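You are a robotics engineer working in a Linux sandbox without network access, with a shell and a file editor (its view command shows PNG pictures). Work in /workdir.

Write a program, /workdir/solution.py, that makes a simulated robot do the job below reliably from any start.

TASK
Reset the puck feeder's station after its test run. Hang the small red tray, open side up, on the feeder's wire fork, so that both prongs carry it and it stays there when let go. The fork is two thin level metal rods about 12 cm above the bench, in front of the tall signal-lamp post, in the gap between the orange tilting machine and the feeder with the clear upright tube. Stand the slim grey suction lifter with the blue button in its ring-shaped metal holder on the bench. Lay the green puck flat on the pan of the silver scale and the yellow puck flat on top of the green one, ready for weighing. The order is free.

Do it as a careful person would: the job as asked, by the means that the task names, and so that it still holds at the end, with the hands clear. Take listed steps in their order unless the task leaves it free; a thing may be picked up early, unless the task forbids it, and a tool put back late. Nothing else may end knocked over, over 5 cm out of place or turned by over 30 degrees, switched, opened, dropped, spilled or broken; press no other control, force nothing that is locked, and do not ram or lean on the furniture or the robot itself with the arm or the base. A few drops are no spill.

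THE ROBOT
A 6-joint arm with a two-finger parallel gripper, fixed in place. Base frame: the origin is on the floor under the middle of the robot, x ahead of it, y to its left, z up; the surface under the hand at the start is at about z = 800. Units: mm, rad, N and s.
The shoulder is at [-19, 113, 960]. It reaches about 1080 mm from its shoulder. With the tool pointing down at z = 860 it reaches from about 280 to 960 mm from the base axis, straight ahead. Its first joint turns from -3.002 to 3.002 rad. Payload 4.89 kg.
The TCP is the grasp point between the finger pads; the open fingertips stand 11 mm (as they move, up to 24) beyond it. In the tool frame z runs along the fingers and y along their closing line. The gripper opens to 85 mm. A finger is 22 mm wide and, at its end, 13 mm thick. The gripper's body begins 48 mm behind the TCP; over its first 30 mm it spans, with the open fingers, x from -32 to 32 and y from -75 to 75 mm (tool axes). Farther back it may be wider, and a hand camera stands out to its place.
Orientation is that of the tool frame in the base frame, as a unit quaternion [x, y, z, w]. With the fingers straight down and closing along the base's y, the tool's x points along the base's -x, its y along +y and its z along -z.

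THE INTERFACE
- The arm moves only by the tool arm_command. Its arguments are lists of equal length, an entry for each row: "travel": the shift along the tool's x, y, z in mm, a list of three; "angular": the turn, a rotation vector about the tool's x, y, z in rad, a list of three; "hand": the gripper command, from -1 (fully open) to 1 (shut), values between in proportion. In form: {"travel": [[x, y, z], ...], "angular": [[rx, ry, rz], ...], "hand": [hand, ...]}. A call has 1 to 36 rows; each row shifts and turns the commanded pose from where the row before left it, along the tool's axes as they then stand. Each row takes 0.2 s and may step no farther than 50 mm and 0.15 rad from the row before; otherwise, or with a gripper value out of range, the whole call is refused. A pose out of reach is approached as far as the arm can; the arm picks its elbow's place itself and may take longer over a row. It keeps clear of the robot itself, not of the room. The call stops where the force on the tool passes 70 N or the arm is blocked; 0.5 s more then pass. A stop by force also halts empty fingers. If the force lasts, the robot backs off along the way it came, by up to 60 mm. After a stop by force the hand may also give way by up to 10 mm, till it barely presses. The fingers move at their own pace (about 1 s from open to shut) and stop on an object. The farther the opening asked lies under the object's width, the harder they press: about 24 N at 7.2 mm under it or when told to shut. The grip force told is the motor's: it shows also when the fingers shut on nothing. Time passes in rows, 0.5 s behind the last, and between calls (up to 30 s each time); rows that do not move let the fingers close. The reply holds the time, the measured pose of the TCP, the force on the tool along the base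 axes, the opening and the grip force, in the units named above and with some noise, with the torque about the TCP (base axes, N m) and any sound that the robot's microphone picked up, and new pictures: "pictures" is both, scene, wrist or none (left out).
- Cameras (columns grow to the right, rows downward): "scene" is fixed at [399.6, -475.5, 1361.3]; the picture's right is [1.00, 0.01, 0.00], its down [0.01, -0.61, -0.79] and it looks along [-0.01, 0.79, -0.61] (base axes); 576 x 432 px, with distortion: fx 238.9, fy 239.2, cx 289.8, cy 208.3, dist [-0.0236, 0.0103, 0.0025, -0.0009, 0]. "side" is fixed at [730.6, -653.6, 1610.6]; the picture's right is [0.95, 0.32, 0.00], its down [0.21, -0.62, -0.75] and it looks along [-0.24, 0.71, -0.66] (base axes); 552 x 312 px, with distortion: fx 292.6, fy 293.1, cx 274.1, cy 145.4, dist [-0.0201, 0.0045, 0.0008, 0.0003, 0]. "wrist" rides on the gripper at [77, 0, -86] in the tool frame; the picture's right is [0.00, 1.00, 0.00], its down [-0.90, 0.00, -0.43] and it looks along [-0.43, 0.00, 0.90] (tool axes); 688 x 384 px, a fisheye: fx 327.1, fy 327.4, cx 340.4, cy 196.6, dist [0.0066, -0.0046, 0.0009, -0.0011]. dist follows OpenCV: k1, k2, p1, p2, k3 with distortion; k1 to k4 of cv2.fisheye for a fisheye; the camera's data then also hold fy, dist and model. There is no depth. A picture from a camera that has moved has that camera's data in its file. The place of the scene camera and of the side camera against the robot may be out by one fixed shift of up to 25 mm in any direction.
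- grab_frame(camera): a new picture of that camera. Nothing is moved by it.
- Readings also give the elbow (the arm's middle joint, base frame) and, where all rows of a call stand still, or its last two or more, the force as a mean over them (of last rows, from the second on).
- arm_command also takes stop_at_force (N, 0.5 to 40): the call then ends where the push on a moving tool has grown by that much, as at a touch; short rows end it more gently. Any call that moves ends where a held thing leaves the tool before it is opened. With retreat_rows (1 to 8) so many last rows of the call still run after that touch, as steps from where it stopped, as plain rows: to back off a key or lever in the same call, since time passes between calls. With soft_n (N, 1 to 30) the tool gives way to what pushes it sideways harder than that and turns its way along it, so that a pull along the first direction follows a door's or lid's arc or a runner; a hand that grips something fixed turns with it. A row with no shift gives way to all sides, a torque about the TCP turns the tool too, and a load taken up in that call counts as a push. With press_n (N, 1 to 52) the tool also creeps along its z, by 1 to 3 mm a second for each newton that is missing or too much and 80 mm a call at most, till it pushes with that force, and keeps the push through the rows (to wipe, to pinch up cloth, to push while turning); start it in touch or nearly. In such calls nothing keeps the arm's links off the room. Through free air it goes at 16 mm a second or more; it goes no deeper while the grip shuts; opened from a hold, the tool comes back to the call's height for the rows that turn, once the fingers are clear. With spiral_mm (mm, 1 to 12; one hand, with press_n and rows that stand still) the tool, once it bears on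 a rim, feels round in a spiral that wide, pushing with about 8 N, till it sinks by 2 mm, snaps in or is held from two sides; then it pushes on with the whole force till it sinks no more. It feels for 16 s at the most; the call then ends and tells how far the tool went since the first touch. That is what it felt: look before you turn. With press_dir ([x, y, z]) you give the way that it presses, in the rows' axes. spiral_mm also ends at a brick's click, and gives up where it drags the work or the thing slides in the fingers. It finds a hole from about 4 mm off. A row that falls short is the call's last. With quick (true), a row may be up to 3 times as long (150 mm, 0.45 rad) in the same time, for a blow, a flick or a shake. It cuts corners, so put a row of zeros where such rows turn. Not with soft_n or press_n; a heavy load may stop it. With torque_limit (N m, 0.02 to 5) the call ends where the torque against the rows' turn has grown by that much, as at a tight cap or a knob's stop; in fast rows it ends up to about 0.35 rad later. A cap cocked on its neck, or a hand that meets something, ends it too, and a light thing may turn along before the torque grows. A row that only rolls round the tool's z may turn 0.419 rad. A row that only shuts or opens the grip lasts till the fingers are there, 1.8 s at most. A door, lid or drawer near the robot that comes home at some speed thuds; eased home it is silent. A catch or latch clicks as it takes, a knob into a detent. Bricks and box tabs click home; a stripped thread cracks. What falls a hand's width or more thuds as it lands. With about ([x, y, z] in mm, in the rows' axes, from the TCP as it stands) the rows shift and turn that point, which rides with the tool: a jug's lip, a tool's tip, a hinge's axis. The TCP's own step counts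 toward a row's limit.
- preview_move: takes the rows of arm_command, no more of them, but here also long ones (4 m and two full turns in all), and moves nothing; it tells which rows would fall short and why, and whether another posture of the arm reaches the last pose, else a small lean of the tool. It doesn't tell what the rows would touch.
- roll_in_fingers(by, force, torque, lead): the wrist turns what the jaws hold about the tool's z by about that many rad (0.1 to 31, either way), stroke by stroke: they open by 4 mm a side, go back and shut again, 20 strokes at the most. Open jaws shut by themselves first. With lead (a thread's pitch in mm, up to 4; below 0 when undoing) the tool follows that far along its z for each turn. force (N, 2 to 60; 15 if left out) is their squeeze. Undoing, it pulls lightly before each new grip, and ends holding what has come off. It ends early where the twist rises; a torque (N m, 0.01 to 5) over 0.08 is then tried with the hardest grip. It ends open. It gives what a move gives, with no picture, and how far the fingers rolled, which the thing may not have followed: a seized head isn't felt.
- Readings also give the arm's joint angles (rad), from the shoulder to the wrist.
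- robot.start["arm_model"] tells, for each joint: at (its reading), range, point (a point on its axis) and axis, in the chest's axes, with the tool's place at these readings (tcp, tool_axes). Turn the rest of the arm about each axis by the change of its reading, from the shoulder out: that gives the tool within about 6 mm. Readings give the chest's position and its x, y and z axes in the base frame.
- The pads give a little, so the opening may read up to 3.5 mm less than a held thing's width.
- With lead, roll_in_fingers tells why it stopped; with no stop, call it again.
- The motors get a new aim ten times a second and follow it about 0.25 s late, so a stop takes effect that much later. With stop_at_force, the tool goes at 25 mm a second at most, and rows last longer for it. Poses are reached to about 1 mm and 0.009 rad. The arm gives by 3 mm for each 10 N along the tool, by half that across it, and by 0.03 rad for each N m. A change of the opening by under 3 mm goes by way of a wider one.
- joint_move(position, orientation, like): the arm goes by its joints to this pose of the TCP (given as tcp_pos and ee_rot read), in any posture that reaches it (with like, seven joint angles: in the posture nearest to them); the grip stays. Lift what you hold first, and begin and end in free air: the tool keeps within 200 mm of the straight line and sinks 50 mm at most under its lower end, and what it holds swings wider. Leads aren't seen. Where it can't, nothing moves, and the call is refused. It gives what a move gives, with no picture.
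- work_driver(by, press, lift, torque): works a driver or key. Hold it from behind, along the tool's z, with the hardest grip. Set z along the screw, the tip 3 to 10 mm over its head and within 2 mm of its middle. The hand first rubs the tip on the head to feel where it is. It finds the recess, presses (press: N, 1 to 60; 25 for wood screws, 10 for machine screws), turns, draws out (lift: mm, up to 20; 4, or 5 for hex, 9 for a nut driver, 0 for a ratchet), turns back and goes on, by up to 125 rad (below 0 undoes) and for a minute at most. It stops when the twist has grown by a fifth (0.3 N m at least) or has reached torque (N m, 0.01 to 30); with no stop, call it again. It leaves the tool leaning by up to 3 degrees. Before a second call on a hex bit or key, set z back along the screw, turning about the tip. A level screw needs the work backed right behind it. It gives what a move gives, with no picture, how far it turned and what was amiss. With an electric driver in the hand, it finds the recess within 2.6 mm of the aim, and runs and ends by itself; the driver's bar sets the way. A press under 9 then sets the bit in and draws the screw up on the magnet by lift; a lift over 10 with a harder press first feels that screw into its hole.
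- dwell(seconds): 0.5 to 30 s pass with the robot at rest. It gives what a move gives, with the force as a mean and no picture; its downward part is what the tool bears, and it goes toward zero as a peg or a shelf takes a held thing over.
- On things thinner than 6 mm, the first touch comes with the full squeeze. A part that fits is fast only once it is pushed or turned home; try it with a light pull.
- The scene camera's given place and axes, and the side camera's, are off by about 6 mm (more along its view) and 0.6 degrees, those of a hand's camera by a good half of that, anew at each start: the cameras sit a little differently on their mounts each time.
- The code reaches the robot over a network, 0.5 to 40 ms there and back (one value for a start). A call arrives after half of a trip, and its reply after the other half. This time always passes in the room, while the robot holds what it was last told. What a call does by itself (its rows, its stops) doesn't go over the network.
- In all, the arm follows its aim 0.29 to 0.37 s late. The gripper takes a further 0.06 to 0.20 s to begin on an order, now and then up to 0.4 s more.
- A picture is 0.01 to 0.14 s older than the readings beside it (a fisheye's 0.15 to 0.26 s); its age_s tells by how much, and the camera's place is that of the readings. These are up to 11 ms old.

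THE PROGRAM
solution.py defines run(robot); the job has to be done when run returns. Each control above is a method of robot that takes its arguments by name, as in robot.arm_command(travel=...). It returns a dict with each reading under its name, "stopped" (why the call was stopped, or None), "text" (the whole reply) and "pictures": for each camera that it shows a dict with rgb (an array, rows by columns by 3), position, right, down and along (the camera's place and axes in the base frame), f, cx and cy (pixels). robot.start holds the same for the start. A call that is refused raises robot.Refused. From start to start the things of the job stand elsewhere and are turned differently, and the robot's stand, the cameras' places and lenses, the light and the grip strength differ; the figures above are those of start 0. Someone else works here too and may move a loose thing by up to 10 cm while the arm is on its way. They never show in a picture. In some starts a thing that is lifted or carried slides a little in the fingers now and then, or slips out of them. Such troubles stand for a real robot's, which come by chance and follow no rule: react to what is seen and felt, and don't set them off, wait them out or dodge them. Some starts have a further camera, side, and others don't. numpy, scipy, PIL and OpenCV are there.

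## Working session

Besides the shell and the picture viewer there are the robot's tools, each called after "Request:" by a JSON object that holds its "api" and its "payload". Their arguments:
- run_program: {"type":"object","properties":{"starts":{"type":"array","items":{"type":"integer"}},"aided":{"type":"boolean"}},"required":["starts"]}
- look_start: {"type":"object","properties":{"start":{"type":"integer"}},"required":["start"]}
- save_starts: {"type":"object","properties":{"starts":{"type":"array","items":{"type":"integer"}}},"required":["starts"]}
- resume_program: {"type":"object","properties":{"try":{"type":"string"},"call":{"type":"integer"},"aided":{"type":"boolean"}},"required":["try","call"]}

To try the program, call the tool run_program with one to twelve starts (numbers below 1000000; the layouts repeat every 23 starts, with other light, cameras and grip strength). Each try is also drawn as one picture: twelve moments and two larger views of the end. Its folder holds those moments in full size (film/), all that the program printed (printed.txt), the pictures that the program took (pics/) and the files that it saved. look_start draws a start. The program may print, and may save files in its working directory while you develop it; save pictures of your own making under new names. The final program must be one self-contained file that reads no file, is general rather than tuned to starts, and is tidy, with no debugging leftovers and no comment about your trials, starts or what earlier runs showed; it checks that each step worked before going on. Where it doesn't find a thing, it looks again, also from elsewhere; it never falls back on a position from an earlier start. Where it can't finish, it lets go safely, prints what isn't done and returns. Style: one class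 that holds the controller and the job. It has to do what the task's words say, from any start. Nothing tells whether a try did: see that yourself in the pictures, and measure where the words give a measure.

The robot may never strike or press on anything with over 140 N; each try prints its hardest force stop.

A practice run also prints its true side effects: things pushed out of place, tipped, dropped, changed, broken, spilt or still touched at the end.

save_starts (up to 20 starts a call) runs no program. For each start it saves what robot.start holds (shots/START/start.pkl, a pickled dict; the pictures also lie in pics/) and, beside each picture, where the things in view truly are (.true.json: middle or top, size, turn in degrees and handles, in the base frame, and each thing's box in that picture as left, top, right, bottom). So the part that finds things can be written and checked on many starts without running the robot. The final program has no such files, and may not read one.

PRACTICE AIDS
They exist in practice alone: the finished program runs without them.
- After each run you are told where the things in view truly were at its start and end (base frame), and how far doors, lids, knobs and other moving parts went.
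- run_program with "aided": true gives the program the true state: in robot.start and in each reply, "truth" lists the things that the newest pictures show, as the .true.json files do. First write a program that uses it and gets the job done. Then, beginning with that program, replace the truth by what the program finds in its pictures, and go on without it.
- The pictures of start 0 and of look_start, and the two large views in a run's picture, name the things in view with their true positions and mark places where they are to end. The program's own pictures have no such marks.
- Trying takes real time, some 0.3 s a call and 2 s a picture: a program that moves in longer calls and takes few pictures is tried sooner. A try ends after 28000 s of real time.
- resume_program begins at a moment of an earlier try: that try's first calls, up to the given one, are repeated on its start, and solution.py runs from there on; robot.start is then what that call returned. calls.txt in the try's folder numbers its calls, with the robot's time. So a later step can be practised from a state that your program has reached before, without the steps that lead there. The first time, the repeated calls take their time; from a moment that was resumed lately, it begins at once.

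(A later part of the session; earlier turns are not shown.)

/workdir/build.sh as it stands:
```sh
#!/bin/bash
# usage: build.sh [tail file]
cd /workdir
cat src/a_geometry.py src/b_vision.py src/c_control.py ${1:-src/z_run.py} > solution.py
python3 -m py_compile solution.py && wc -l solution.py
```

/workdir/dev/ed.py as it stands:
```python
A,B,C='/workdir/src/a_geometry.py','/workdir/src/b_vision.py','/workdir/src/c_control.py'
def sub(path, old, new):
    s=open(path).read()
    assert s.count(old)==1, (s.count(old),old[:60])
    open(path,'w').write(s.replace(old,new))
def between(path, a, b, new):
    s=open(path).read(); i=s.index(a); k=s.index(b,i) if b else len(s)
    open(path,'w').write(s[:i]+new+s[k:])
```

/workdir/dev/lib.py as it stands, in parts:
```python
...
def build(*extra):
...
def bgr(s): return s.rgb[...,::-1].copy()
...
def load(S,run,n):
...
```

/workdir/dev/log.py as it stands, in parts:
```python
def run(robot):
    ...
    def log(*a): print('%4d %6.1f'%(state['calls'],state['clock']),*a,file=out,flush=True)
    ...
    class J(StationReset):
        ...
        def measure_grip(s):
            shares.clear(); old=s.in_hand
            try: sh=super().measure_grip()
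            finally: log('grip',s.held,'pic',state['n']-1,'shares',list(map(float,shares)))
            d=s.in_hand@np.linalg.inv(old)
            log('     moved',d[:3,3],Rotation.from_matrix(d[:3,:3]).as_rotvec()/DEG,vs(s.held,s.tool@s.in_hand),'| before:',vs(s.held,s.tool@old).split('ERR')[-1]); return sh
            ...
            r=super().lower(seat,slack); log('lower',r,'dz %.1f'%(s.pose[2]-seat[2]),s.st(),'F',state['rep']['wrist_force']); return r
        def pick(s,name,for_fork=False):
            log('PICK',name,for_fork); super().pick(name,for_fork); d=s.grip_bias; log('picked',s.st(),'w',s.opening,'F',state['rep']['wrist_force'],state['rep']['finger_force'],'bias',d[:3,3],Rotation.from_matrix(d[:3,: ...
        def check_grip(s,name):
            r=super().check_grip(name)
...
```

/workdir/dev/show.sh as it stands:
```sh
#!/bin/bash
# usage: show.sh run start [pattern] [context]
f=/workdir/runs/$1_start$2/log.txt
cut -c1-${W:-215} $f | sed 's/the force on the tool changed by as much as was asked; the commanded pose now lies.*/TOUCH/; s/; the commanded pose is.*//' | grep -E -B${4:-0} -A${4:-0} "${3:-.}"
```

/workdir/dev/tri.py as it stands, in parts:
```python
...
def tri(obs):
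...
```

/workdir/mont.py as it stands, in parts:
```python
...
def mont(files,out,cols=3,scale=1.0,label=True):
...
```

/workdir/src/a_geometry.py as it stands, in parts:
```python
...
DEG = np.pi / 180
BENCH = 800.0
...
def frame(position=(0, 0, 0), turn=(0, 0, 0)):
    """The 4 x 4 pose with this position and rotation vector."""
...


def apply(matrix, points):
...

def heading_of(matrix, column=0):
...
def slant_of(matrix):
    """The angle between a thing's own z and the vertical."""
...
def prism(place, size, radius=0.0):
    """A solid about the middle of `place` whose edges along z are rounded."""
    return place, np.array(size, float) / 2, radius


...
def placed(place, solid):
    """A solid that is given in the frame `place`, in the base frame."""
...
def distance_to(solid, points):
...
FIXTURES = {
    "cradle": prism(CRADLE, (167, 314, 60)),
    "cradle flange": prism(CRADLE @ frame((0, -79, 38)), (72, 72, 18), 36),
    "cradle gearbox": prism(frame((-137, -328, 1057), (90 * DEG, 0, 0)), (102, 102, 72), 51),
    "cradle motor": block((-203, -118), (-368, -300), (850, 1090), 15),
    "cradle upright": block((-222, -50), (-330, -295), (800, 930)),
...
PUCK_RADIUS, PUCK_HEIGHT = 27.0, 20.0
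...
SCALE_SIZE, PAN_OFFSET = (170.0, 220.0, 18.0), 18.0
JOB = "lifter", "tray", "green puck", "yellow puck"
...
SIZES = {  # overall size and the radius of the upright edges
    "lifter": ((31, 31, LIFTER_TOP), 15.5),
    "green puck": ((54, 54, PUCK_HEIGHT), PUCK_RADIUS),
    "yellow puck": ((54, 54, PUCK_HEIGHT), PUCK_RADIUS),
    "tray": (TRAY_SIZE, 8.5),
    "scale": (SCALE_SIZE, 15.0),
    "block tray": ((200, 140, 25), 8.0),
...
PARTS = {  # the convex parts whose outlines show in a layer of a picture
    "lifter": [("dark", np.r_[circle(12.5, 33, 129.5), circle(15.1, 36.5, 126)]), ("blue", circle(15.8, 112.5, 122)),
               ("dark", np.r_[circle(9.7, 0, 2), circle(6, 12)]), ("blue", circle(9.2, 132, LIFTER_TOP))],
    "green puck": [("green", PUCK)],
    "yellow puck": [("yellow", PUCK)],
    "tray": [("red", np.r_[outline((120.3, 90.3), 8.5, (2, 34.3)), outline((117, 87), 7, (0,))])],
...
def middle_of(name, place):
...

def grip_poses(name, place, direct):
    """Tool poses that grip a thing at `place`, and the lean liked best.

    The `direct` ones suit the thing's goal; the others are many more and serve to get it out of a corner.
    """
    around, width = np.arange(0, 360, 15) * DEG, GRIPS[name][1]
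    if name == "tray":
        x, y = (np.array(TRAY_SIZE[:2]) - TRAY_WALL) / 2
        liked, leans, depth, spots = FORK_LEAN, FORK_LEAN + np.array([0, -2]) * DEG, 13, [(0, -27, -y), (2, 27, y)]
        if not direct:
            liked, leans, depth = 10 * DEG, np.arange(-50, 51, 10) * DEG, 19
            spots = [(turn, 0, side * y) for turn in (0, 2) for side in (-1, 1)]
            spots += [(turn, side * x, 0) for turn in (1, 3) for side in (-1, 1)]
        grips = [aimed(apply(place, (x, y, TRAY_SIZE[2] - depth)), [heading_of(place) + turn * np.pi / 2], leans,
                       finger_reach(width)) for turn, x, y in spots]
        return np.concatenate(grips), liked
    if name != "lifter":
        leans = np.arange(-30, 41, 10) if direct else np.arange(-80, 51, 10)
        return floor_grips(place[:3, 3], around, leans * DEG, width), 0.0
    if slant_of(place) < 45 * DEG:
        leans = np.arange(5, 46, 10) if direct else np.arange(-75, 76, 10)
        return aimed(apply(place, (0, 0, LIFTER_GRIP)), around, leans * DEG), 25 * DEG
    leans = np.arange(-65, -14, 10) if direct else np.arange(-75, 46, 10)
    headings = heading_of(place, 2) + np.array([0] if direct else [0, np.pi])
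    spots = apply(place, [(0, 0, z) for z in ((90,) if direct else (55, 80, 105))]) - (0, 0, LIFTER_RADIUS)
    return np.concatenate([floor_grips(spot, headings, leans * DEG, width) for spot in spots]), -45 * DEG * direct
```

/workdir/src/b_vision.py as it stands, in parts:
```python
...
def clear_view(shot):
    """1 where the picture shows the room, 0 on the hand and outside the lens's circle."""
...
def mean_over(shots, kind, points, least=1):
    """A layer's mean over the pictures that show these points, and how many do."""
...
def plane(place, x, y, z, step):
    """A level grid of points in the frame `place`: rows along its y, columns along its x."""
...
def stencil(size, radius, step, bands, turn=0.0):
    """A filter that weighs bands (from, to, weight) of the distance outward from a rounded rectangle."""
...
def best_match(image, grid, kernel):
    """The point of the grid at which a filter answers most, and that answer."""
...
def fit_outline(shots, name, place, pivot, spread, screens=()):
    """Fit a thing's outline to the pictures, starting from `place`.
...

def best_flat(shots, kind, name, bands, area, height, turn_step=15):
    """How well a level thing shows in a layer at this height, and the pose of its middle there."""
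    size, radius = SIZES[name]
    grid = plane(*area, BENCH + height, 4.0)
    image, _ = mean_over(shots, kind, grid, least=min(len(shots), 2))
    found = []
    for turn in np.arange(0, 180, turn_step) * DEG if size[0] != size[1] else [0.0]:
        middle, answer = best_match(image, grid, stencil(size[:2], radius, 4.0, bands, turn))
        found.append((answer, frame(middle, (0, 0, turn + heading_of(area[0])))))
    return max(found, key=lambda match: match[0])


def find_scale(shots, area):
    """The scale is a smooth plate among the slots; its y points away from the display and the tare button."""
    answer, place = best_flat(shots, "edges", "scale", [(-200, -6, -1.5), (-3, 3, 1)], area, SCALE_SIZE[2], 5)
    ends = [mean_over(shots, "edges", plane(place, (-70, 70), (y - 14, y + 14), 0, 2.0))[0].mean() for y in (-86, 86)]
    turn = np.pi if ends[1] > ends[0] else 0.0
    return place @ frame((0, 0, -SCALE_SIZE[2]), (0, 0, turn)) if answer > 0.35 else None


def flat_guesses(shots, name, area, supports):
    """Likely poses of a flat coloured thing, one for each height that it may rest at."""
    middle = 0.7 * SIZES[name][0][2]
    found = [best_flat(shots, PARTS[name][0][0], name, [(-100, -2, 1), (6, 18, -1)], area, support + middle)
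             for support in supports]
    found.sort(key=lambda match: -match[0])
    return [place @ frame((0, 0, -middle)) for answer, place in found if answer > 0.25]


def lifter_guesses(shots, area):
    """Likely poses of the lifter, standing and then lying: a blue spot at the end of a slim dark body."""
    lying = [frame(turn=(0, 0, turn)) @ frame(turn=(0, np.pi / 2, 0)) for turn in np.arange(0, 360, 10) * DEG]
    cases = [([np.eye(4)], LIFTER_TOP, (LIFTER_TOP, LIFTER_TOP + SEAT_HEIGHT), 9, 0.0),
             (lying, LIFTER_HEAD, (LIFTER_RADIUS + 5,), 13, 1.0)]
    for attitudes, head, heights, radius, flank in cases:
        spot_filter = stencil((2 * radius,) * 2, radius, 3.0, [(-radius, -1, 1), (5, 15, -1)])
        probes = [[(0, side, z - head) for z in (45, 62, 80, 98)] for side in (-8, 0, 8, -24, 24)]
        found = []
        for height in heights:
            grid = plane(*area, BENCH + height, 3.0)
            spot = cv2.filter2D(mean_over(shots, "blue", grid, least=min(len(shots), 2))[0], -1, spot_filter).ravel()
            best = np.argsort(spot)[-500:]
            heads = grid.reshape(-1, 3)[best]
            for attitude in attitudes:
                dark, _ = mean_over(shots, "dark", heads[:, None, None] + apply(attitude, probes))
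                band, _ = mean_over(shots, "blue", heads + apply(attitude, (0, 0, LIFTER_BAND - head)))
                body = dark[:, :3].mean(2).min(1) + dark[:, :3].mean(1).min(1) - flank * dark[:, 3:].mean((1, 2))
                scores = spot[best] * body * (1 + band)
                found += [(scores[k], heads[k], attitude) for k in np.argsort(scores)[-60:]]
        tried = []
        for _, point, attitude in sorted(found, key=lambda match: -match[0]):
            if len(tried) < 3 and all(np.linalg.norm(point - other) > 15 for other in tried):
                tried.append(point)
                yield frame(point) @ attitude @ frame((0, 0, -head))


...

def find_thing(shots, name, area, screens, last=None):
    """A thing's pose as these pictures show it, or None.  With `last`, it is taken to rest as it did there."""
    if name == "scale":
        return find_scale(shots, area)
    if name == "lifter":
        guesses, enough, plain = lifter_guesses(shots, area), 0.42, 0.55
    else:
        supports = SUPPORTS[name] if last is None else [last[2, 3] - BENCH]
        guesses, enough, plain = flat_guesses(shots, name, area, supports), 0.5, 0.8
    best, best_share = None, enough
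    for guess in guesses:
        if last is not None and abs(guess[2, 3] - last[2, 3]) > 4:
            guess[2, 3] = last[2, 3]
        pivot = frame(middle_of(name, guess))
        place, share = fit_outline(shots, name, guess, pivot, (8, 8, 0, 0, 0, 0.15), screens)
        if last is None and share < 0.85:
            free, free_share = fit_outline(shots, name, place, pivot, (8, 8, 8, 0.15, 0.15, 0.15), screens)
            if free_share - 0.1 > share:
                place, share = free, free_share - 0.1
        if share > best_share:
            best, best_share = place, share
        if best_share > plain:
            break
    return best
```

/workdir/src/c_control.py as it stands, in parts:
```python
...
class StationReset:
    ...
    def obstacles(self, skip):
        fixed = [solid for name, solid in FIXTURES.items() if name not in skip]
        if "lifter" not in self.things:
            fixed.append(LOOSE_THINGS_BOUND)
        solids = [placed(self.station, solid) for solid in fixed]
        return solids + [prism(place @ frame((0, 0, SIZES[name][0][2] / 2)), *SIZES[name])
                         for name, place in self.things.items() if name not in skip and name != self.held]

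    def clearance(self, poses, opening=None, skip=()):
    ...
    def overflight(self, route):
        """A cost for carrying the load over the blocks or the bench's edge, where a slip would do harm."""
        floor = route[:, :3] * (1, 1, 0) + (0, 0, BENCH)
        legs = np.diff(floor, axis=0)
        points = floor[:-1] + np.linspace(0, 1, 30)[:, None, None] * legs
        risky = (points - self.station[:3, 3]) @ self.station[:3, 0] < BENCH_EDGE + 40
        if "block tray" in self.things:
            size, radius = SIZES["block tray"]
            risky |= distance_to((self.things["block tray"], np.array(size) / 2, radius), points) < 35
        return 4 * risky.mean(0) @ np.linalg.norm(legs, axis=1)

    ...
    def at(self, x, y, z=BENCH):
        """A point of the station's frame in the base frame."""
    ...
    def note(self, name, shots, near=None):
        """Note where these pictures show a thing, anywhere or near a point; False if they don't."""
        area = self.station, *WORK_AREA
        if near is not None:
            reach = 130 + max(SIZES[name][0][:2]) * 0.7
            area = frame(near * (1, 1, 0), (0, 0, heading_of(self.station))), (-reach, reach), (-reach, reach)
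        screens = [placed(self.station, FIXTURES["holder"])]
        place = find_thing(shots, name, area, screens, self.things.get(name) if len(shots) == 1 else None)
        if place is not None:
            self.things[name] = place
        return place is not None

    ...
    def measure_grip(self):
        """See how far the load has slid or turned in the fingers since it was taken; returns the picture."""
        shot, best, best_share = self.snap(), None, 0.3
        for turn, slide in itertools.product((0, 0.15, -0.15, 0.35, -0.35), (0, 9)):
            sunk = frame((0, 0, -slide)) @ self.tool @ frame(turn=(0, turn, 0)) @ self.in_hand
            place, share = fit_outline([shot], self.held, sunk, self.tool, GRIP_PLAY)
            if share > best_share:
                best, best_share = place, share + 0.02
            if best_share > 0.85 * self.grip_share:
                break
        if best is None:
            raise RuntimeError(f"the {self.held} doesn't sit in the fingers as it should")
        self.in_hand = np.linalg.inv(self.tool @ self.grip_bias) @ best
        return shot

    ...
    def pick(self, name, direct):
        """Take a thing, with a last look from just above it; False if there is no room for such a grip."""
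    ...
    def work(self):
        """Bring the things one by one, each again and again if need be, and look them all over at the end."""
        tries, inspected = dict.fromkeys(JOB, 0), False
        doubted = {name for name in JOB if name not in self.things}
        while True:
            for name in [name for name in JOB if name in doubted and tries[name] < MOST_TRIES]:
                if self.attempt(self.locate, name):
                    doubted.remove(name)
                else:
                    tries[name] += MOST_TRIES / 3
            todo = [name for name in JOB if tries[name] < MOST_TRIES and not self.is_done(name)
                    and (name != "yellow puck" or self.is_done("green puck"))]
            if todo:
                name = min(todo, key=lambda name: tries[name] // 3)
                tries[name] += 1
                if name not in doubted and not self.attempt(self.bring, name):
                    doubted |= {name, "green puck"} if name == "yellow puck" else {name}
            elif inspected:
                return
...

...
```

```bash
cd /workdir
python3 - <<'EOF'
import sys; sys.path.insert(0,'dev')
from ed import *
between(B,'def best_flat(','def find_scale','''def flat_matches(shots, kind, name, bands, area, height, turn_step=15):
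    """For each turn of a level thing at this height: how well it shows in a layer, and the pose of its middle."""
    size, radius = SIZES[name]
    grid = plane(*area, BENCH + height, 4.0)
    image, _ = mean_over(shots, kind, grid, least=min(len(shots), 2))
    found = []
    for turn in np.arange(0, 180, turn_step) * DEG if size[0] != size[1] else [0.0]:
        middle, answer = best_match(image, grid, stencil(size[:2], radius, 4.0, bands, turn))
        found.append((answer, frame(middle, (0, 0, turn + heading_of(area[0])))))
    return sorted(found, key=lambda match: -match[0])


''')
sub(B,'''    answer, place = best_flat(shots, "edges", "scale", [(-200, -6, -1.5), (-3, 3, 1)], area, SCALE_SIZE[2], 5)
''','''    answer, place = flat_matches(shots, "edges", "scale", [(-200, -6, -1.5), (-3, 3, 1)], area, SCALE_SIZE[2], 5)[0]
''')
between(B,'def flat_guesses(','def lifter_guesses','''def flat_guesses(shots, name, area, supports):
    """Likely poses of a flat coloured thing at each height that it may rest at, at well different turns."""
    middle, found = 0.7 * SIZES[name][0][2], []
    for support in supports:
        kept = []
        for answer, place in flat_matches(shots, PARTS[name][0][0], name, [(-100, -2, 1), (6, 18, -1)], area,
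                                          support + middle):
            if answer > 0.25 and all(abs(place[:3, 0] @ other[:3, 0]) < 0.8 for _, other in kept):
                kept.append((answer, place @ frame((0, 0, -middle))))
        found += kept
    return [place for _, place in sorted(found, key=lambda match: -match[0])]


''')
sub(B,'''                yield frame(point) @ attitude @ frame((0, 0, -head))
''','''                yield frame(point - (0, 0, 4.5 * flank)) @ attitude @ frame((0, 0, -head))
''')
EOF
cat > /tmp/t.py <<'EOF'
import sys,time; sys.path.insert(0,'dev')
from lib import *
S=build(); np.set_printoptions(suppress=True,precision=1,linewidth=200)
fo=S.fit_outline; shares=[]
def fo2(*a):
    r=fo(*a); shares.append(round(float(r[1]),2)); return r
S.fit_outline=fo2
j,sh=load(S,'014',8)
ks=[k for k,s in enumerate(sh) if abs(S.apply(np.linalg.inv(j.station),s.tool[:3,3])[2]-1000)<2 and S.apply(np.linalg.inv(j.station),s.tool[:3,3])[1]>-175]
print(ks)
for k in ks[2:10:2]:
    j.things=dict(sh[k].things); shares.clear(); t=time.time(); r=j.note('tray',sh[k:k+2],j.at(20,-30,800)); P=np.linalg.inv(j.station)@j.things['tray']
    print(k,r,shares,P[:3,3],S.heading_of(P)/S.DEG,S.slant_of(P)/S.DEG,'%.1fs'%(time.time()-t))
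EOF
python3 /tmp/t.py; ls runs/015_start6 runs/015_start6/pics | tr '\n' ' ' | cut -c1-900; cat runs/015_start6/printed.txt | head; sed -n 55,68p runs/014_start6/calls.txt | cut -c1-150
```

```text
[17, 36, 37, 38, 39, 40, 41, 42, 43, 44, 45, 46, 47, 48, 49, 50, 51, 52, 53, 54, 55, 56, 57, 58, 59, 60, 61, 62]
37 True [0.32, 0.34, 0.49, 0.66, 0.85] [  0.4  -2.5 925. ] 85.69486809274909 0.0 1.0s
39 True [0.25, 0.29, 0.49, 0.64, 0.79, 0.88, 0.17, 0.47, 0.81, 0.88] [ -0.3   0.6 925. ] 85.27600283518052 0.0 2.0s
41 True [0.3, 0.27, 0.49, 0.69, 0.83, 0.92] [  0.3  -0.9 925. ] 85.77205607479372 0.0 1.2s
43 True [0.33, 0.33, 0.49, 0.67, 0.83, 0.92] [  0.4  -1.  925. ] 85.70658771600317 0.0 1.6s
runs/015_start6: calls.txt film film.png pics printed.txt solution.py  runs/015_start6/pics: 079_wrist.json 079_wrist.png 
['stopped', 'text', 'clock', 'tcp_pos', 'ee_rot', 'wrist_force', 'moment', 'width', 'finger_force', 'joint angles', 'elbow', "joints allow a turn about the tool's z of", 'chest position', 'chest axes', 'truth', 'pictures', 'arm_model']
[838.9, -112.0, 981.5] 30.8 [{'name': 'suction lifter', 'centre': [834.0, -111.0, 909.0], 'size': [31.0, 31.0, 129.0], 'yaw': -42.0, 'tilt': 2, 'foot_top_z': [844.0, 974.0]}, {'name': 'lifter holder', 'top': [835.0, -170.0, 842.0], 'size': [36.0, 36.0], 'yaw': 0.0}, {'name': 'lifter button', 'centre': [834.0, -114.0, 976.0], 'handles': [[834.0, -114.0, 978.0]], 'moves': 'slides', 'axis': [0.0, 0.04, -1.0], 'now': -0.0, 'shut_open': [0.0, 2.0]}]
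55 72.0 s arm_command
56 72.8 s arm_command
57 74.3 s arm_command
58 75.3 s dwell
59 75.3 s grab_frame
60 77.5 s arm_command
61 77.9 s preview_move
62 81.6 s arm_command
63 83.8 s arm_command
64 85.1 s arm_command
65 89.4 s preview_move
66 90.8 s arm_command
67 92.2 s arm_command
68 93.4 s arm_command
```

```bash
cd /workdir && cat runs/015_start6/pics/079_wrist.json | tr -d '\n ' | cut -c1-500; echo; cat > /tmp/t.py <<'EOF'
import sys,time,copy; sys.path.insert(0,'dev')
from lib import *
import itertools
S=build(); np.set_printoptions(suppress=True,precision=1,linewidth=200)
j,sh=load(S,'014',6)
ref=sh[12]; place=ref.things['lifter']; in_hand=np.linalg.inv(ref.tool)@place
seen,share=S.fit_outline([ref],'lifter',place,ref.tool,S.GRIP_PLAY); print('ref',share,ref.opening)
s=copy.copy(ref); s.layers={}; s.rgb=cv2.imread('runs/015_start6/pics/079_wrist.png')[...,::-1].copy()
d=json.load(open('runs/015_start6/pics/079_wrist.json')); ax=np.array([d['right'],d['down'],d['along']]).T
s.given=S.frame(d['position'],S.Rotation.from_matrix(ax).as_rotvec()); s.camera=s.given@j.mount; s.tool=s.given@np.linalg.inv(ref.given)@ref.tool; s.clear=S.clear_view(s)
for slide in (0,9,18,27,36):
  row=[]
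  for turn in (0,.15,-.15):
    sunk=S.frame((0,0,-slide))@s.tool@S.frame(turn=(0,turn,0))@in_hand
    t=time.time(); P,sh_=S.fit_outline([s],'lifter',sunk,s.tool,S.GRIP_PLAY); row.append('%.2f %s %.1f'%(sh_,S.apply(P,(0,0,64.5))-(834,-111,909),S.slant_of(P)/S.DEG))
  print(slide,' | '.join(row),'%.2fs'%(time.time()-t))
mont([bgr(ref),bgr(s)],'/tmp/m.png',2,1.1)
EOF
python3 /tmp/t.py
```

```text
{"position":[737.5,-139.8,1027.3],"right":[-0.262,0.965,0.0022],"down":[0.6165,0.1656,0.7697],"along":[0.7425,0.203,-0.6384],"f":327.1,"cx":340.4,"cy":196.6,"fy":327.4,"dist":[0.0066,-0.0046,0.0009,-0.0011],"model":"fisheye","age_s":0.239}

ref 0.7272727272727273 30.2
0 0.28 [ 1.3  0.4 23.8] 7.0 | 0.34 [ 1.2  0.4 21.9] 10.1 | 0.22 [ 9.5  4.  36.8] 16.2 0.34s
9 0.25 [ 2.1  0.7 23.5] 6.5 | 0.39 [ 0.   0.  19.9] 15.2 | 0.31 [ 1.   0.4 19.4] 2.1 0.33s
18 0.34 [-0.4 -0.2 19.6] 2.9 | 0.37 [ 0.3  0.5 12.6] 11.6 | 0.33 [ 0.8  0.3 19.4] 2.2 0.32s
27 0.38 [0.5 0.8 2.9] 4.2 | 0.40 [0.7 0.9 2.6] 4.4 | 0.41 [-0.6  0.   6.3] 6.3 0.24s
36 0.60 [ 0.9  0.9 -0.8] 2.2 | 0.60 [ 0.9  1.  -0.8] 2.1 | 0.59 [ 0.8  0.9 -0.7] 2.2 0.30s
```

View /tmp/m.png

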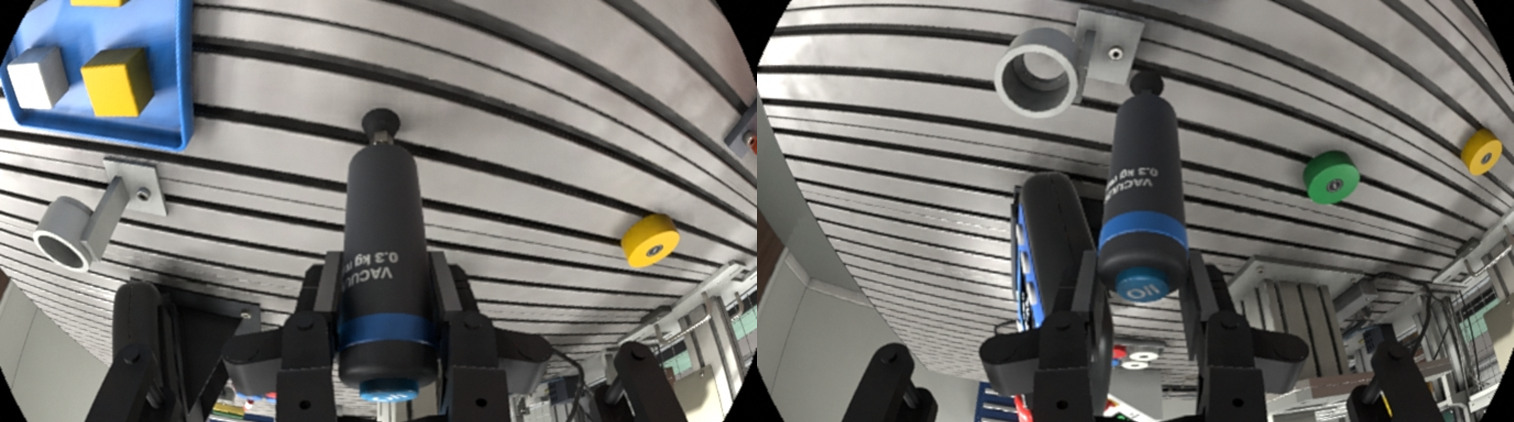

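```bash
cd /workdir && python3 - <<'EOF'
import sys; sys.path.insert(0,'dev')
from ed import *
sub(C,'''        for turn, slide in itertools.product((0, 0.15, -0.15, 0.35, -0.35), (0, 9)):
''','''        for turn, slide in itertools.product((0, 0.15, -0.15, 0.35, -0.35), range(0, 43, 7)):
''')
L='/workdir/dev/log.py'
sub(L,'''def pick(s,name,for_fork=False):
            log('PICK',name,for_fork); super().pick(name,for_fork); d=s.grip_bias;''','''def pick(s,name,direct):
            log('PICK',name,direct)
            if not super().pick(name,direct): log('no room'); return False
            d=s.grip_bias;''')
sub(L,''''share %.2f'%s.grip_share)
''',''''share %.2f'%s.grip_share); return True
''')
sub(L,'''finally: log('grip',s.held,'pic',state['n']-1,'shares',list(map(float,shares)))''','''finally: log('grip',s.held,'pic',state['n']-1,'shares',len(shares),list(map(float,shares[:3])),max(shares,default=0))''')
EOF
./build.sh dev/log.py
```

```text
1423 solution.py
```

Request:
{"api": "run_program", "payload": {"starts": [0,3,6,8], "aided": true}}

```text
start 0: the program ran to its end; ended at 668 s after 488 calls; force stops 0; side effects: none; picture: runs/016_start0/film.png
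truly, at the start (base frame, mm): catch tray middle [346.0, 27.0, 817.0], turned -52.0 degrees; tray fork under the feeder outlet top [611.0, 505.0, 925.0], turned 0.0 degrees; suction lifter middle [689.0, -114.0, 864.0], turned 88.0 degrees; lifter holder top [735.0, -270.0, 842.0], turned 0.0 degrees; puck middle [806.0, -17.0, 810.0], turned 162.0 degrees; bench scale pan top [345.0, -245.0, 818.0], turned 0.0 degrees; puck middle [799.0, 279.0, 810.0], turned 55.0 degrees; orange cradle middle [474.0, 369.0, 1057.0], turned to 41.0 degrees (shut -45.0, open 45.0)
truly, at the end (base frame, mm): catch tray middle [611.0, 502.0, 942.0], turned -176.0 degrees; tray fork under the feeder outlet top [611.0, 505.0, 925.0], turned 0.0 degrees; suction lifter middle [735.0, -269.0, 872.0], turned 89.0 degrees; lifter holder top [735.0, -270.0, 842.0], turned 0.0 degrees; puck middle [345.0, -245.0, 828.0], turned 162.0 degrees; bench scale pan top [345.0, -245.0, 818.0], turned 0.0 degrees; puck middle [344.0, -245.0, 848.0], turned 53.0 degrees; lifter button middle [735.0, -269.0, 939.0], slid to -0.0 (shut 0.0, open 2.0); orange cradle middle [474.0, 369.0, 1057.0], turned to 41.0 degrees (shut -45.0, open 45.0); box middle [966.0, 20.0, 996.0], turned 1.0 degrees; square block middle [580.0, -253.0, 814.0], turned -3.0 degrees; square block middle [520.0, -253.0, 814.0], turned 11.0 degrees; square block middle [640.0, -253.0, 814.0], turned 6.0 degrees
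truly, parts that move: orange cradle turns from -45 (shut) to 45 (open) degrees: 41 at the start, 41 to 41 on the way, 41 at the end; lifter button slides from 0 (shut) to 2 (open) mm: -0 at the start, -0 to -0 on the way, -0 at the end; pendant feed key slides from 0 (shut) to 2 (open) mm: -0 at the start, -0 to -0 on the way, -0 at the end; scan key slides from 0 (shut) to 2 (open) mm: -0 at the start, -0 to -0 on the way, -0 at the end; mode switch turns from -35 (shut) to 35 (open) degrees: 35 at the start, 35 to 35 on the way, 35 at the end; clear key slides from 0 (shut) to 2 (open) mm: -0 at the start, -0 to -0 on the way, -0 at the end; bench scale tare button slides from 0 (shut) to 2 (open) mm: -0 at the start, -0 to -0 on the way, -0 at the end; pusher slides from 0 (shut) to 78 (open) mm: 0 at the start, 0 to 0 on the way, 0 at the end
trouble: the tray slipped out of the fingers
trouble: the green puck was not found
trouble: the green puck was not found
trouble: the green puck was not found
not done: green puck, yellow puck

start 3: the program ran to its end; ended at 590 s after 439 calls; force stops 0; side effects: none; picture: runs/016_start3/film.png
truly, at the start (base frame, mm): catch tray middle [402.0, -209.0, 817.0], turned 91.0 degrees; tray fork under the feeder outlet top [931.0, -75.0, 925.0], turned -45.0 degrees; suction lifter middle [726.0, -408.0, 864.0], turned 85.0 degrees; lifter holder top [471.0, -710.0, 842.0], turned -45.0 degrees; puck middle [776.0, -546.0, 810.0], turned -9.0 degrees; bench scale pan top [285.0, -344.0, 818.0], turned -45.0 degrees; puck middle [818.0, -338.0, 810.0], turned 118.0 degrees; orange cradle middle [738.0, -74.0, 1057.0], turned to 41.0 degrees (shut -45.0, open 45.0)
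truly, at the end (base frame, mm): catch tray middle [928.0, -77.0, 942.0], turned 136.0 degrees; tray fork under the feeder outlet top [931.0, -75.0, 925.0], turned -45.0 degrees; suction lifter middle [470.0, -711.0, 872.0], turned 85.0 degrees; lifter holder top [471.0, -710.0, 842.0], turned -45.0 degrees; puck middle [284.0, -344.0, 828.0], turned -9.0 degrees; bench scale pan top [285.0, -344.0, 818.0], turned -45.0 degrees; puck middle [286.0, -343.0, 848.0], turned 119.0 degrees; lifter button middle [470.0, -711.0, 939.0], slid to -0.0 (shut 0.0, open 2.0); square block middle [446.0, -516.0, 814.0], turned -48.0 degrees; square block middle [403.0, -474.0, 814.0], turned -34.0 degrees; square block middle [488.0, -558.0, 814.0], turned -39.0 degrees; block tray middle [424.0, -537.0, 808.0], turned -46.0 degrees; square block middle [402.0, -560.0, 814.0], turned -53.0 degrees; orange cradle middle [738.0, -74.0, 1057.0], turned to 41.0 degrees (shut -45.0, open 45.0); square block middle [359.0, -517.0, 814.0], turned -40.0 degrees; square block middle [444.0, -602.0, 814.0], turned -43.0 degrees
truly, parts that move: orange cradle turns from -45 (shut) to 45 (open) degrees: 41 at the start, 41 to 41 on the way, 41 at the end; lifter button slides from 0 (shut) to 2 (open) mm: -0 at the start, -0 to -0 on the way, -0 at the end; bench scale tare button slides from 0 (shut) to 2 (open) mm: -0 at the start, -0 to -0 on the way, -0 at the end; mode switch turns from -35 (shut) to 35 (open) degrees: 35 at the start, 35 to 35 on the way, 35 at the end; pendant feed key slides from 0 (shut) to 2 (open) mm: -0 at the start, -0 to -0 on the way, -0 at the end; scan key slides from 0 (shut) to 2 (open) mm: -0 at the start, -0 to -0 on the way, -0 at the end; clear key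 slides from 0 (shut) to 2 (open) mm: -0 at the start, -0 to -0 on the way, -0 at the end; pusher slides from 0 (shut) to 78 (open) mm: 0 at the start, 0 to 0 on the way, 0 at the end
trouble: the green puck was not found
trouble: the green puck was not found
trouble: the green puck was not found
not done: green puck, yellow puck

start 6: the program ran to its end; ended at 662 s after 506 calls; force stops 0; side effects: none; picture: runs/016_start6/film.png
truly, at the start (base frame, mm): catch tray middle [507.0, 190.0, 817.0], turned -173.0 degrees; tray fork under the feeder outlet top [711.0, 605.0, 925.0], turned 0.0 degrees; suction lifter middle [750.0, 18.0, 864.0], turned -38.0 degrees; lifter holder top [835.0, -170.0, 842.0], turned 0.0 degrees; puck middle [888.0, 93.0, 810.0], turned 54.0 degrees; bench scale pan top [445.0, -113.0, 818.0], turned 0.0 degrees; puck middle [782.0, 273.0, 810.0], turned -144.0 degrees; lifter button middle [750.0, 18.0, 931.0], slid to -0.0 (shut 0.0, open 2.0); square block middle [620.0, -121.0, 814.0], turned 11.0 degrees; square block middle [620.0, -183.0, 814.0], turned 5.0 degrees; bench scale tare button middle [500.0, -217.0, 819.0], slid to -0.0 (shut 0.0, open 2.0); bench scale middle [445.0, -131.0, 809.0], turned 0.0 degrees; square block middle [680.0, -121.0, 814.0], turned -3.0 degrees; square block middle [680.0, -183.0, 814.0], turned -8.0 degrees; block tray middle [680.0, -151.0, 808.0], turned -1.0 degrees; square block middle [740.0, -121.0, 814.0], turned 6.0 degrees
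truly, at the end (base frame, mm): catch tray middle [712.0, 603.0, 942.0], turned -178.0 degrees; tray fork under the feeder outlet top [711.0, 605.0, 925.0], turned 0.0 degrees; suction lifter middle [835.0, -171.0, 872.0], turned -38.0 degrees; lifter holder top [835.0, -170.0, 842.0], turned 0.0 degrees; puck middle [446.0, -116.0, 828.0], turned 54.0 degrees; bench scale pan top [445.0, -113.0, 818.0], turned 0.0 degrees; puck middle [446.0, -115.0, 848.0], turned -143.0 degrees; lifter button middle [835.0, -171.0, 939.0], slid to -0.0 (shut 0.0, open 2.0); orange cradle middle [574.0, 469.0, 1057.0], turned to 41.0 degrees (shut -45.0, open 45.0); square block middle [680.0, -121.0, 814.0], turned -3.0 degrees; square block middle [620.0, -121.0, 814.0], turned 11.0 degrees; square block middle [740.0, -121.0, 814.0], turned 6.0 degrees; box middle [1066.0, 120.0, 996.0], turned 1.0 degrees; block tray middle [680.0, -151.0, 808.0], turned -1.0 degrees
truly, parts that move: lifter button slides from 0 (shut) to 2 (open) mm: -0 at the start, -0 to -0 on the way, -0 at the end; bench scale tare button slides from 0 (shut) to 2 (open) mm: -0 at the start, -0 to -0 on the way, -0 at the end; orange cradle turns from -45 (shut) to 45 (open) degrees: 41 at the start, 41 to 41 on the way, 41 at the end; pendant feed key slides from 0 (shut) to 2 (open) mm: -0 at the start, -0 to -0 on the way, -0 at the end; scan key slides from 0 (shut) to 2 (open) mm: -0 at the start, -0 to -0 on the way, -0 at the end; mode switch turns from -35 (shut) to 35 (open) degrees: 35 at the start, 35 to 35 on the way, 35 at the end; clear key slides from 0 (shut) to 2 (open) mm: -0 at the start, -0 to -0 on the way, -0 at the end; pusher slides from 0 (shut) to 78 (open) mm: 0 at the start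, 0 to 0 on the way, 0 at the end
trouble: the tray slipped out of the fingers
trouble: the fingers missed the tray
trouble: the green puck was not found
trouble: the green puck was not found
trouble: the green puck was not found
not done: green puck, yellow puck

start 8: the program ran to its end; ended at 772 s after 581 calls; force stops 0; side effects: none; picture: runs/016_start8/film.png
truly, at the start (base frame, mm): catch tray middle [577.0, 111.0, 817.0], turned 177.0 degrees; tray fork under the feeder outlet top [661.0, 555.0, 925.0], turned 0.0 degrees; suction lifter middle [775.0, -64.0, 864.0], turned 110.0 degrees; lifter holder top [785.0, -220.0, 842.0], turned 0.0 degrees; puck middle [867.0, -37.0, 810.0], turned -152.0 degrees; bench scale pan top [395.0, -67.0, 818.0], turned 0.0 degrees; puck middle [764.0, 313.0, 810.0], turned -4.0 degrees; lifter button middle [775.0, -64.0, 931.0], slid to -0.0 (shut 0.0, open 2.0); square block middle [570.0, -137.0, 814.0], turned 5.0 degrees; bench scale tare button middle [450.0, -171.0, 819.0], slid to -0.0 (shut 0.0, open 2.0); square block middle [630.0, -137.0, 814.0], turned -8.0 degrees; square block middle [570.0, -75.0, 814.0], turned 11.0 degrees; square block middle [630.0, -75.0, 814.0], turned -3.0 degrees; block tray middle [630.0, -105.0, 808.0], turned -1.0 degrees; square block middle [690.0, -137.0, 814.0], turned 2.0 degrees; bench scale middle [395.0, -85.0, 809.0], turned 0.0 degrees
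truly, at the end (base frame, mm): catch tray middle [660.0, 551.0, 942.0], turned -174.0 degrees; tray fork under the feeder outlet top [661.0, 555.0, 925.0], turned 0.0 degrees; suction lifter middle [785.0, -221.0, 872.0], turned 110.0 degrees; lifter holder top [785.0, -220.0, 842.0], turned 0.0 degrees; puck middle [392.0, -67.0, 828.0], turned -154.0 degrees; bench scale pan top [395.0, -67.0, 818.0], turned 0.0 degrees; puck middle [392.0, -67.0, 848.0], turned -7.0 degrees; square block middle [630.0, -75.0, 814.0], turned -3.0 degrees; square block middle [570.0, -75.0, 814.0], turned 11.0 degrees; lifter button middle [785.0, -221.0, 939.0], slid to -0.0 (shut 0.0, open 2.0); square block middle [690.0, -75.0, 814.0], turned 6.0 degrees; block tray middle [630.0, -105.0, 808.0], turned -1.0 degrees; square block middle [630.0, -137.0, 814.0], turned -8.0 degrees; square block middle [570.0, -137.0, 814.0], turned 5.0 degrees; square block middle [690.0, -137.0, 814.0], turned 2.0 degrees; orange cradle middle [524.0, 419.0, 1057.0], turned to 41.0 degrees (shut -45.0, open 45.0)
truly, parts that move: lifter button slides from 0 (shut) to 2 (open) mm: -0 at the start, -0 to -0 on the way, -0 at the end; bench scale tare button slides from 0 (shut) to 2 (open) mm: -0 at the start, -0 to -0 on the way, -0 at the end; orange cradle turns from -45 (shut) to 45 (open) degrees: 41 at the start, 41 to 41 on the way, 41 at the end; pendant feed key slides from 0 (shut) to 2 (open) mm: -0 at the start, -0 to -0 on the way, -0 at the end; scan key slides from 0 (shut) to 2 (open) mm: -0 at the start, -0 to -0 on the way, -0 at the end; clear key slides from 0 (shut) to 2 (open) mm: -0 at the start, -0 to -0 on the way, -0 at the end; mode switch turns from -35 (shut) to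 35 (open) degrees: 35 at the start, 35 to 35 on the way, 35 at the end; pusher slides from 0 (shut) to 78 (open) mm: 0 at the start, 0 to 0 on the way, 0 at the end
trouble: the fingers missed the tray
trouble: the green puck slipped out of the fingers
trouble: the yellow puck slipped out of the fingers
trouble: the yellow puck slipped out of the fingers
trouble: the green puck was not found
trouble: the green puck was not found
trouble: the green puck was not found
not done: green puck, yellow puck
```

```bash
cd /workdir && python3 - <<'EOF'
import sys; sys.path.insert(0,'dev')
from ed import *
sub(B,'''def find_thing(shots, name, area, screens, last=None):
    """A thing's pose as these pictures show it, or None.  With `last`, it is taken to rest as it did there."""
''','''def find_thing(shots, name, area, screens, hints, last=None):
    """A thing's pose as these pictures show it, or None.  With `last`, it is taken to rest as it did there."""
''')
sub(B,'''    for guess in guesses:
''','''    for guess in itertools.chain(guesses, hints):
''')
sub(C,'''        screens = [placed(self.station, FIXTURES["holder"])]
        place = find_thing(shots, name, area, screens, self.things.get(name) if len(shots) == 1 else None)
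''','''        screens, hints = [placed(self.station, FIXTURES["holder"])], []
        upper = self.things.get("yellow puck") if name == "green puck" and not self.held else None
        if upper is not None and upper[2, 3] > BENCH + 10:
            screens.append(solid_of("yellow puck", upper))
            hints.append(frame(upper[:3, 3] - (0, 0, PUCK_HEIGHT)))
        place = find_thing(shots, name, area, screens, hints, self.things.get(name) if len(shots) == 1 else None)
''')
sub(C,'''        return solids + [prism(place @ frame((0, 0, SIZES[name][0][2] / 2)), *SIZES[name])
                         for name, place in self.things.items() if name not in skip and name != self.held]
''','''        return solids + [solid_of(name, place) for name, place in self.things.items() if name not in (*skip, self.held)]
''')
sub(A,'''def grip_poses(''','''def solid_of(name, place):
    size, radius = SIZES[name]
    middle = place.copy()
    middle[:3, 3] = middle_of(name, place)
    return prism(middle, size, radius)


def grip_poses(''')
sub(C,'''            size, radius = SIZES["block tray"]
            risky |= distance_to((self.things["block tray"], np.array(size) / 2, radius), points) < 35
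''','''            risky |= distance_to(solid_of("block tray", self.things["block tray"]), points) < 35
''')
sub(A,'''    "green puck": ((54, 54, PUCK_HEIGHT), PUCK_RADIUS),
    "yellow puck": ((54, 54, PUCK_HEIGHT), PUCK_RADIUS),
''','''    "yellow puck": ((54, 54, PUCK_HEIGHT), PUCK_RADIUS),
    "green puck": ((54, 54, PUCK_HEIGHT), PUCK_RADIUS),
''')
sub(C,'''for name in [name for name in JOB if name in doubted and''','''for name in [name for name in JOB[::-1] if name in doubted and''')
sub(A,'''    return place, np.array(size, float) / 2, radius''','''    return place, np.array(size, float) / 2, radius''')
EOF
for n in 0 3 6 8; do W=170 dev/show.sh 016 $n 'note green puck' | tail -9 | head -2; done; cat > /tmp/t.py <<'EOF'
import sys,time,re; sys.path.insert(0,'dev')
from lib import *
S=build(); np.set_printoptions(suppress=True,precision=1,linewidth=200)
fo=S.fit_outline; shares=[]
def fo2(*a):
    r=fo(*a); shares.append(round(float(r[1]),2)); return r
S.fit_outline=fo2
for n in (0,3,6,8):
    j,sh=load(S,'016',n); L=[l for l in open(f'runs/016_start{n}/log.txt') if 'note green puck' in l and 'NOT FOUND' in l]
    for l in L[:2]:
        a,b=map(int,re.search(r'pics (\d+) - (\d+)',l).groups()); j.things=dict(sh[a].things); g=[s.things['green puck'] for s in sh[:a+1] if 'green puck' in s.things][-1]
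        shares.clear(); t=time.time(); r=j.note('green puck',sh[a:b+1],g[:3,3] if b-a==1 else None)
        print(n,a,b,r,shares,(j.things['green puck'][:3,3]-g[:3,3],S.slant_of(j.things['green puck'])/S.DEG) if r else '','%.1fs'%(time.time()-t))
EOF
python3 /tmp/t.py; for n in 0 6 8; do W=190 dev/show.sh 016 $n 'TROUBLE the f|BAD|moved|lower' | head -14; echo; done
```

```text
 347  465.9 note green puck pics 55 - 62 shares [] NOT FOUND
--
 298  392.3 note green puck pics 48 - 55 shares [] NOT FOUND
--
 365  463.7 note green puck pics 55 - 62 shares [] NOT FOUND
--
 440  573.5 note green puck pics 70 - 77 shares [] NOT FOUND
--
0 46 47 True [0.66, 0.62] (array([-0.5, -1.3,  0. ]), np.float64(0.0)) 0.3s
0 48 54 False [0.35, 0.53, 0.41, 0.57]  1.5s
3 39 40 True [0.72, 0.7] (array([-1.3,  0.3,  0. ]), np.float64(0.0)) 0.4s
3 41 47 False [0.38, 0.51]  1.1s
6 46 47 True [0.69, 0.67] (array([-0.5, -1.2,  0. ]), np.float64(0.0)) 0.4s
6 48 54 False [0.41, 0.44]  0.9s
8 61 62 True [0.62, 0.62] (array([-0.9, -1.6,  0. ]), np.float64(8.537736462515939e-07)) 0.4s
8 63 69 False [0.26, 0.43]  0.9s
  65   83.0      moved [-0.2  0.1 -0.2] [-0.  0. -0.] at [ 720.3 -217.4  943.3] slant 0.1 ERR [-0.7 -0.4  0.3] true tilt 0 | before:  [-0.7 -0.5  0. ] true tilt 0
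  71   96.7 lower True dz 0.4 [ 123.4 -773.8  910.7   15.2   25.2] F [0.5, -0.7, 1.0]
--
 109  147.0      moved [ 0.3 -0.6 -0.1] [ 0.2  0.1 -0. ] at [670.3 104.5 857.1] slant 0.3 ERR [0.3 0.5 0.1] true tilt 0 yawerr 0.0 | before:  [0.5 1.2 0.3] true tilt 0 yawerr 0.0
 112  152.4 lower True dz -0.3 [  66.  -458.4  839.2    8.8   10. ] F [0.1, -0.3, -0.5]
--
 155  207.6      moved [ 0.1 -0.2 -0.1] [ 0.1 -0.2 -0.2] at [621.  361.1 961.7] slant 0.4 ERR [0.  0.1 0.7] true tilt 0 yawerr 1.0 | before:  [-0.2  0.2  0.7] true tilt 0 yawerr 0.9
 162  220.7 lower True dz 0.1 [ 46.  -40.8 966.   93.5  37.9] F [-0.4, -0.4, 0.1]
--
 199  267.6      moved [ 0.2 -0.6  1.5] [ 0.1 -3.2 -0. ] at [ 342.9 -245.8  851.7] slant 3.2 ERR [-0.1  0.2 -1.3] true tilt 0 | before:  [-0.9  0.3  0.2] true tilt 0
 205  274.2 lower True dz 0.1 [-265.6 -749.6  842.7   45.    -2.9] F [0.2, 0.7, -0.4]
--
 242  335.4      moved [-0.3  0.4  1. ] [-0.3 -1.2 -0. ] at [ 387.9 -232.   876.3] slant 1.3 ERR [ 0.9 -0.  -0.7] true tilt 0 | before:  [ 0.5 -0.7  0.3] true tilt 0
--

  66   83.1      moved [-0.   0.2  0.1] [ 0.   0.2 -0. ] at [ 822.5 -117.8  942.1] slant 0.2 ERR [-0.5  0.2  0.1] true tilt 0 | before:  [-0.4  0.1  0.2] true tilt 0
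  72   97.2 lower True dz -0.2 [ 123.2 -775.4  911.3   15.1   24.9] F [0.5, 0.4, -0.2]
--
 133  177.1 BAD GRIP w 0.1 0.96 [ 0.1 -0.8 -0.4]
 135  179.9 TROUBLE the fingers missed the tray [ -76.  -540.2  899.    95.3   38.3] ['bring', 'pick', 'pick']
--
 167  222.2      moved [ 0.6 -0.3 -0.6] [ 0.  -2.2 -0.1] at [724.7 459.3 961.7] slant 2.5 ERR [-0.3  0.3  1.7] true tilt 0 yawerr 0.1 | before:  [-0.6  0.3  0.1] true tilt 0 yawerr -0.0
 177  237.3 lower True dz 3.2 [ 45.2 -40.5 969.5  91.5  36.2] F [0.6, 0.0, 1.1]
--
 218  287.1      moved [0.  0.1 0.8] [-0.1 -2.1  0. ] at [ 444.8 -114.1  854.1] slant 2.3 ERR [ 0.8  0.9 -0.9] true tilt 0 | before:  [ 0.5  0.5 -0.1] true tilt 0
 227  296.5 lower True dz -0.1 [-264.  -719.9  842.    30.5   -1.6] F [0.6, 0.0, -0.1]
--
 258  336.6      moved [-1.1 -0.   1.8] [-0.  -1.1 -0. ] at [ 484.9 -138.3  873.9] slant 1.2 ERR [ 1.9 -1.3 -1.1] true tilt 0 | before:  [ 1.  -0.7  0.9] true tilt 0
--

  64   80.9      moved [-0.2  0.1  0.4] [ 0.1  0.1 -0. ] at [ 770.8 -166.4  942.6] slant 0.1 ERR [-1.2 -0.4 -0.4] true tilt 1 | before:  [-1.5 -0.6 -0.1] true tilt 1
  70   95.0 lower True dz -0.4 [ 123.4 -775.8  910.8   15.1   25.3] F [0.5, 1.0, -0.1]
--
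 102  135.4 BAD GRIP w 0.0 0.7837837837837838 [ 0.2  1.1 -0.2]
 104  138.2 TROUBLE the fingers missed the tray [ -48.3 -536.1  898.6   86.7   38.1] ['bring', 'pick', 'pick']
--
 135  177.6      moved [ 0.2 -0.4 -0.9] [ 0. -1.  0.] at [675.9 411.4 960.7] slant 0.9 ERR [-0.1  0.4  0.7] true tilt 0 yawerr 0.4 | before:  [-0.6  0.7 -0.5] true tilt 0 yawerr 0.5
 143  190.4 lower False dz 8.2 [ 47.6 -41.2 974.   91.9  37.6] F [0.8, -0.6, 0.8]
--
 147  196.6      moved [-0.8 -0.1  1.5] [-0.1  4.3  0. ] at [674.8 412.1 956.6] slant 4.2 ERR [-0.2  1.1  0.6] true tilt 5 yawerr -0.0 | before:  [-0.3  1.4  4.2] true tilt 5 yawerr -0.1
 157  212.7 lower True dz 0.6 [ 47.3 -40.  967.   95.9  41.6] F [0.3, 0.4, -0.1]
--
 228  303.3      moved [-0.2 -0.  -0.1] [-0.3  0.5 -0. ] at [393.4 -67.7 853.2] slant 0.4 ERR [ 0.4 -0.7  0.2] true tilt 0 | before:  [ 0.4 -0.8  0.1] true tilt 0
 236  311.7 lower True dz 0.7 [-268.4 -622.6  842.3   30.3    0.4] F [0.1, -0.3, -0.2]
```

```bash
cd /workdir && grep -H 'BAD GRIP\|missed' runs/01[2-6]_*/log.txt | cut -c1-150; W=200 dev/show.sh 016 8 'BAD' 4; sed -n 93,104p runs/016_start8/calls.txt; python3 - <<'EOF'
import sys; sys.path.insert(0,'dev')
from lib import *
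S=build(); ims=[]
for n in (6,8):
    j,sh=load(S,'016',n)
    k=[k for k,s in enumerate(sh) if s.opening<0.5][0]; g=[k for k,s in enumerate(sh) if 2<s.opening<4][0]
    print(n,k,g,[ (t['name'],t['centre'],t.get('tilt')) for t in sh[k].truth if 'catch' in t['name']], [ (t['centre'],t.get('tilt')) for t in sh[k+1].truth if 'catch' in t['name']])
    ims+= [bgr(sh[k])[100:330,200:480],bgr(sh[g])[100:330,200:480]]
mont(ims,'/tmp/m.png',4,1.4)
EOF
```

```text
runs/013_start0/log.txt: 289  365.4 TROUBLE the fingers missed the tray [  16.9 -512.9  899.9  136.5   38.1] ['hang_tray', 'pick', 'pick']
runs/013_start1/log.txt:  97  138.6 TROUBLE the fingers missed the tray [-113.4 -593.7  898.7   31.6   38. ] ['hang_tray', 'pick', 'pick']
runs/014_start10/log.txt: 107  149.4 BAD GRIP w 0.0 0.6194690265486725 [ 0.4  0.8 -0.4]
runs/014_start10/log.txt: 109  151.8 TROUBLE the fingers missed the tray [-175.8 -531.8  899.8   35.1   38.2] ['hang_tray', 'pick', 'pick']
runs/014_start3/log.txt: 130  202.8 BAD GRIP w 0.0 0.9 [-0.2  0.3 -0.6]
runs/014_start3/log.txt: 132  205.8 TROUBLE the fingers missed the green puck [ 202.  -465.3  896.    45.2   20. ] ['<lambda>', 'lay_puck', 'pick', 'p
runs/014_start5/log.txt: 104  146.1 BAD GRIP w 2.8 0.34523809523809523 [ 5.2  0.4 -4.8]
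runs/014_start5/log.txt: 106  149.1 TROUBLE the fingers missed the tray [   0.8 -424.8  899.9  151.7   38. ] ['hang_tray', 'pick', 'pick']
runs/016_start6/log.txt: 133  177.1 BAD GRIP w 0.1 0.96 [ 0.1 -0.8 -0.4]
runs/016_start6/log.txt: 135  179.9 TROUBLE the fingers missed the tray [ -76.  -540.2  899.    95.3   38.3] ['bring', 'pick', 'pick']
runs/016_start8/log.txt: 102  135.4 BAD GRIP w 0.0 0.7837837837837838 [ 0.2  1.1 -0.2]
runs/016_start8/log.txt: 104  138.2 TROUBLE the fingers missed the tray [ -48.3 -536.1  898.6   86.7   38.1] ['bring', 'pick', 'pick']
  81  107.4 note lifter pics 14 - 15 shares [0.69, 0.68] at [ 784.4 -219.7  872.5] slant 0.0 ERR [-0.6  1.3  0.5] true tilt 0
  89  117.8 fork [659.8 555.4 925. ] [-1.2  0.4 -0. ] mount [-3.5  2.4 -0.9]
  89  117.8 PICK tray True
  94  124.4 note tray pics 18 - 18 shares [0.94] at [575.7 111.9 817.5] slant 0.0 ERR [-1.3  0.9  0.5] true tilt 0 yawerr -0.3
 102  135.4 BAD GRIP w 0.0 0.7837837837837838 [ 0.2  1.1 -0.2]
 104  138.2 TROUBLE the fingers missed the tray [ -48.3 -536.1  898.6   86.7   38.1] ['bring', 'pick', 'pick']
 114  150.1 note tray pics 19 - 20 shares [0.98] at [602.9  48.2 817.5] slant 0.0 ERR [-1.1  0.2  0.5] true tilt 0 yawerr -0.0
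 114  150.1 PICK tray True
 119  156.6 note tray pics 21 - 21 shares [1.0] at [602.8  49.  817.5] slant 0.0 ERR [-1.2  1.   0.5] true tilt 0 yawerr -0.2
93 124.4 s dwell
94 124.5 s grab_frame
95 126.8 s arm_command
96 127.7 s arm_command
97 130.4 s arm_command
98 131.3 s arm_command
99 132.2 s arm_command
100 133.1 s arm_command
101 133.9 s arm_command
102 135.4 s arm_command
103 136.9 s arm_command
104 138.2 s arm_commandTraceback (most recent call last):
  File "<stdin>", line 6, in <module>
IndexError: list index out of range
```

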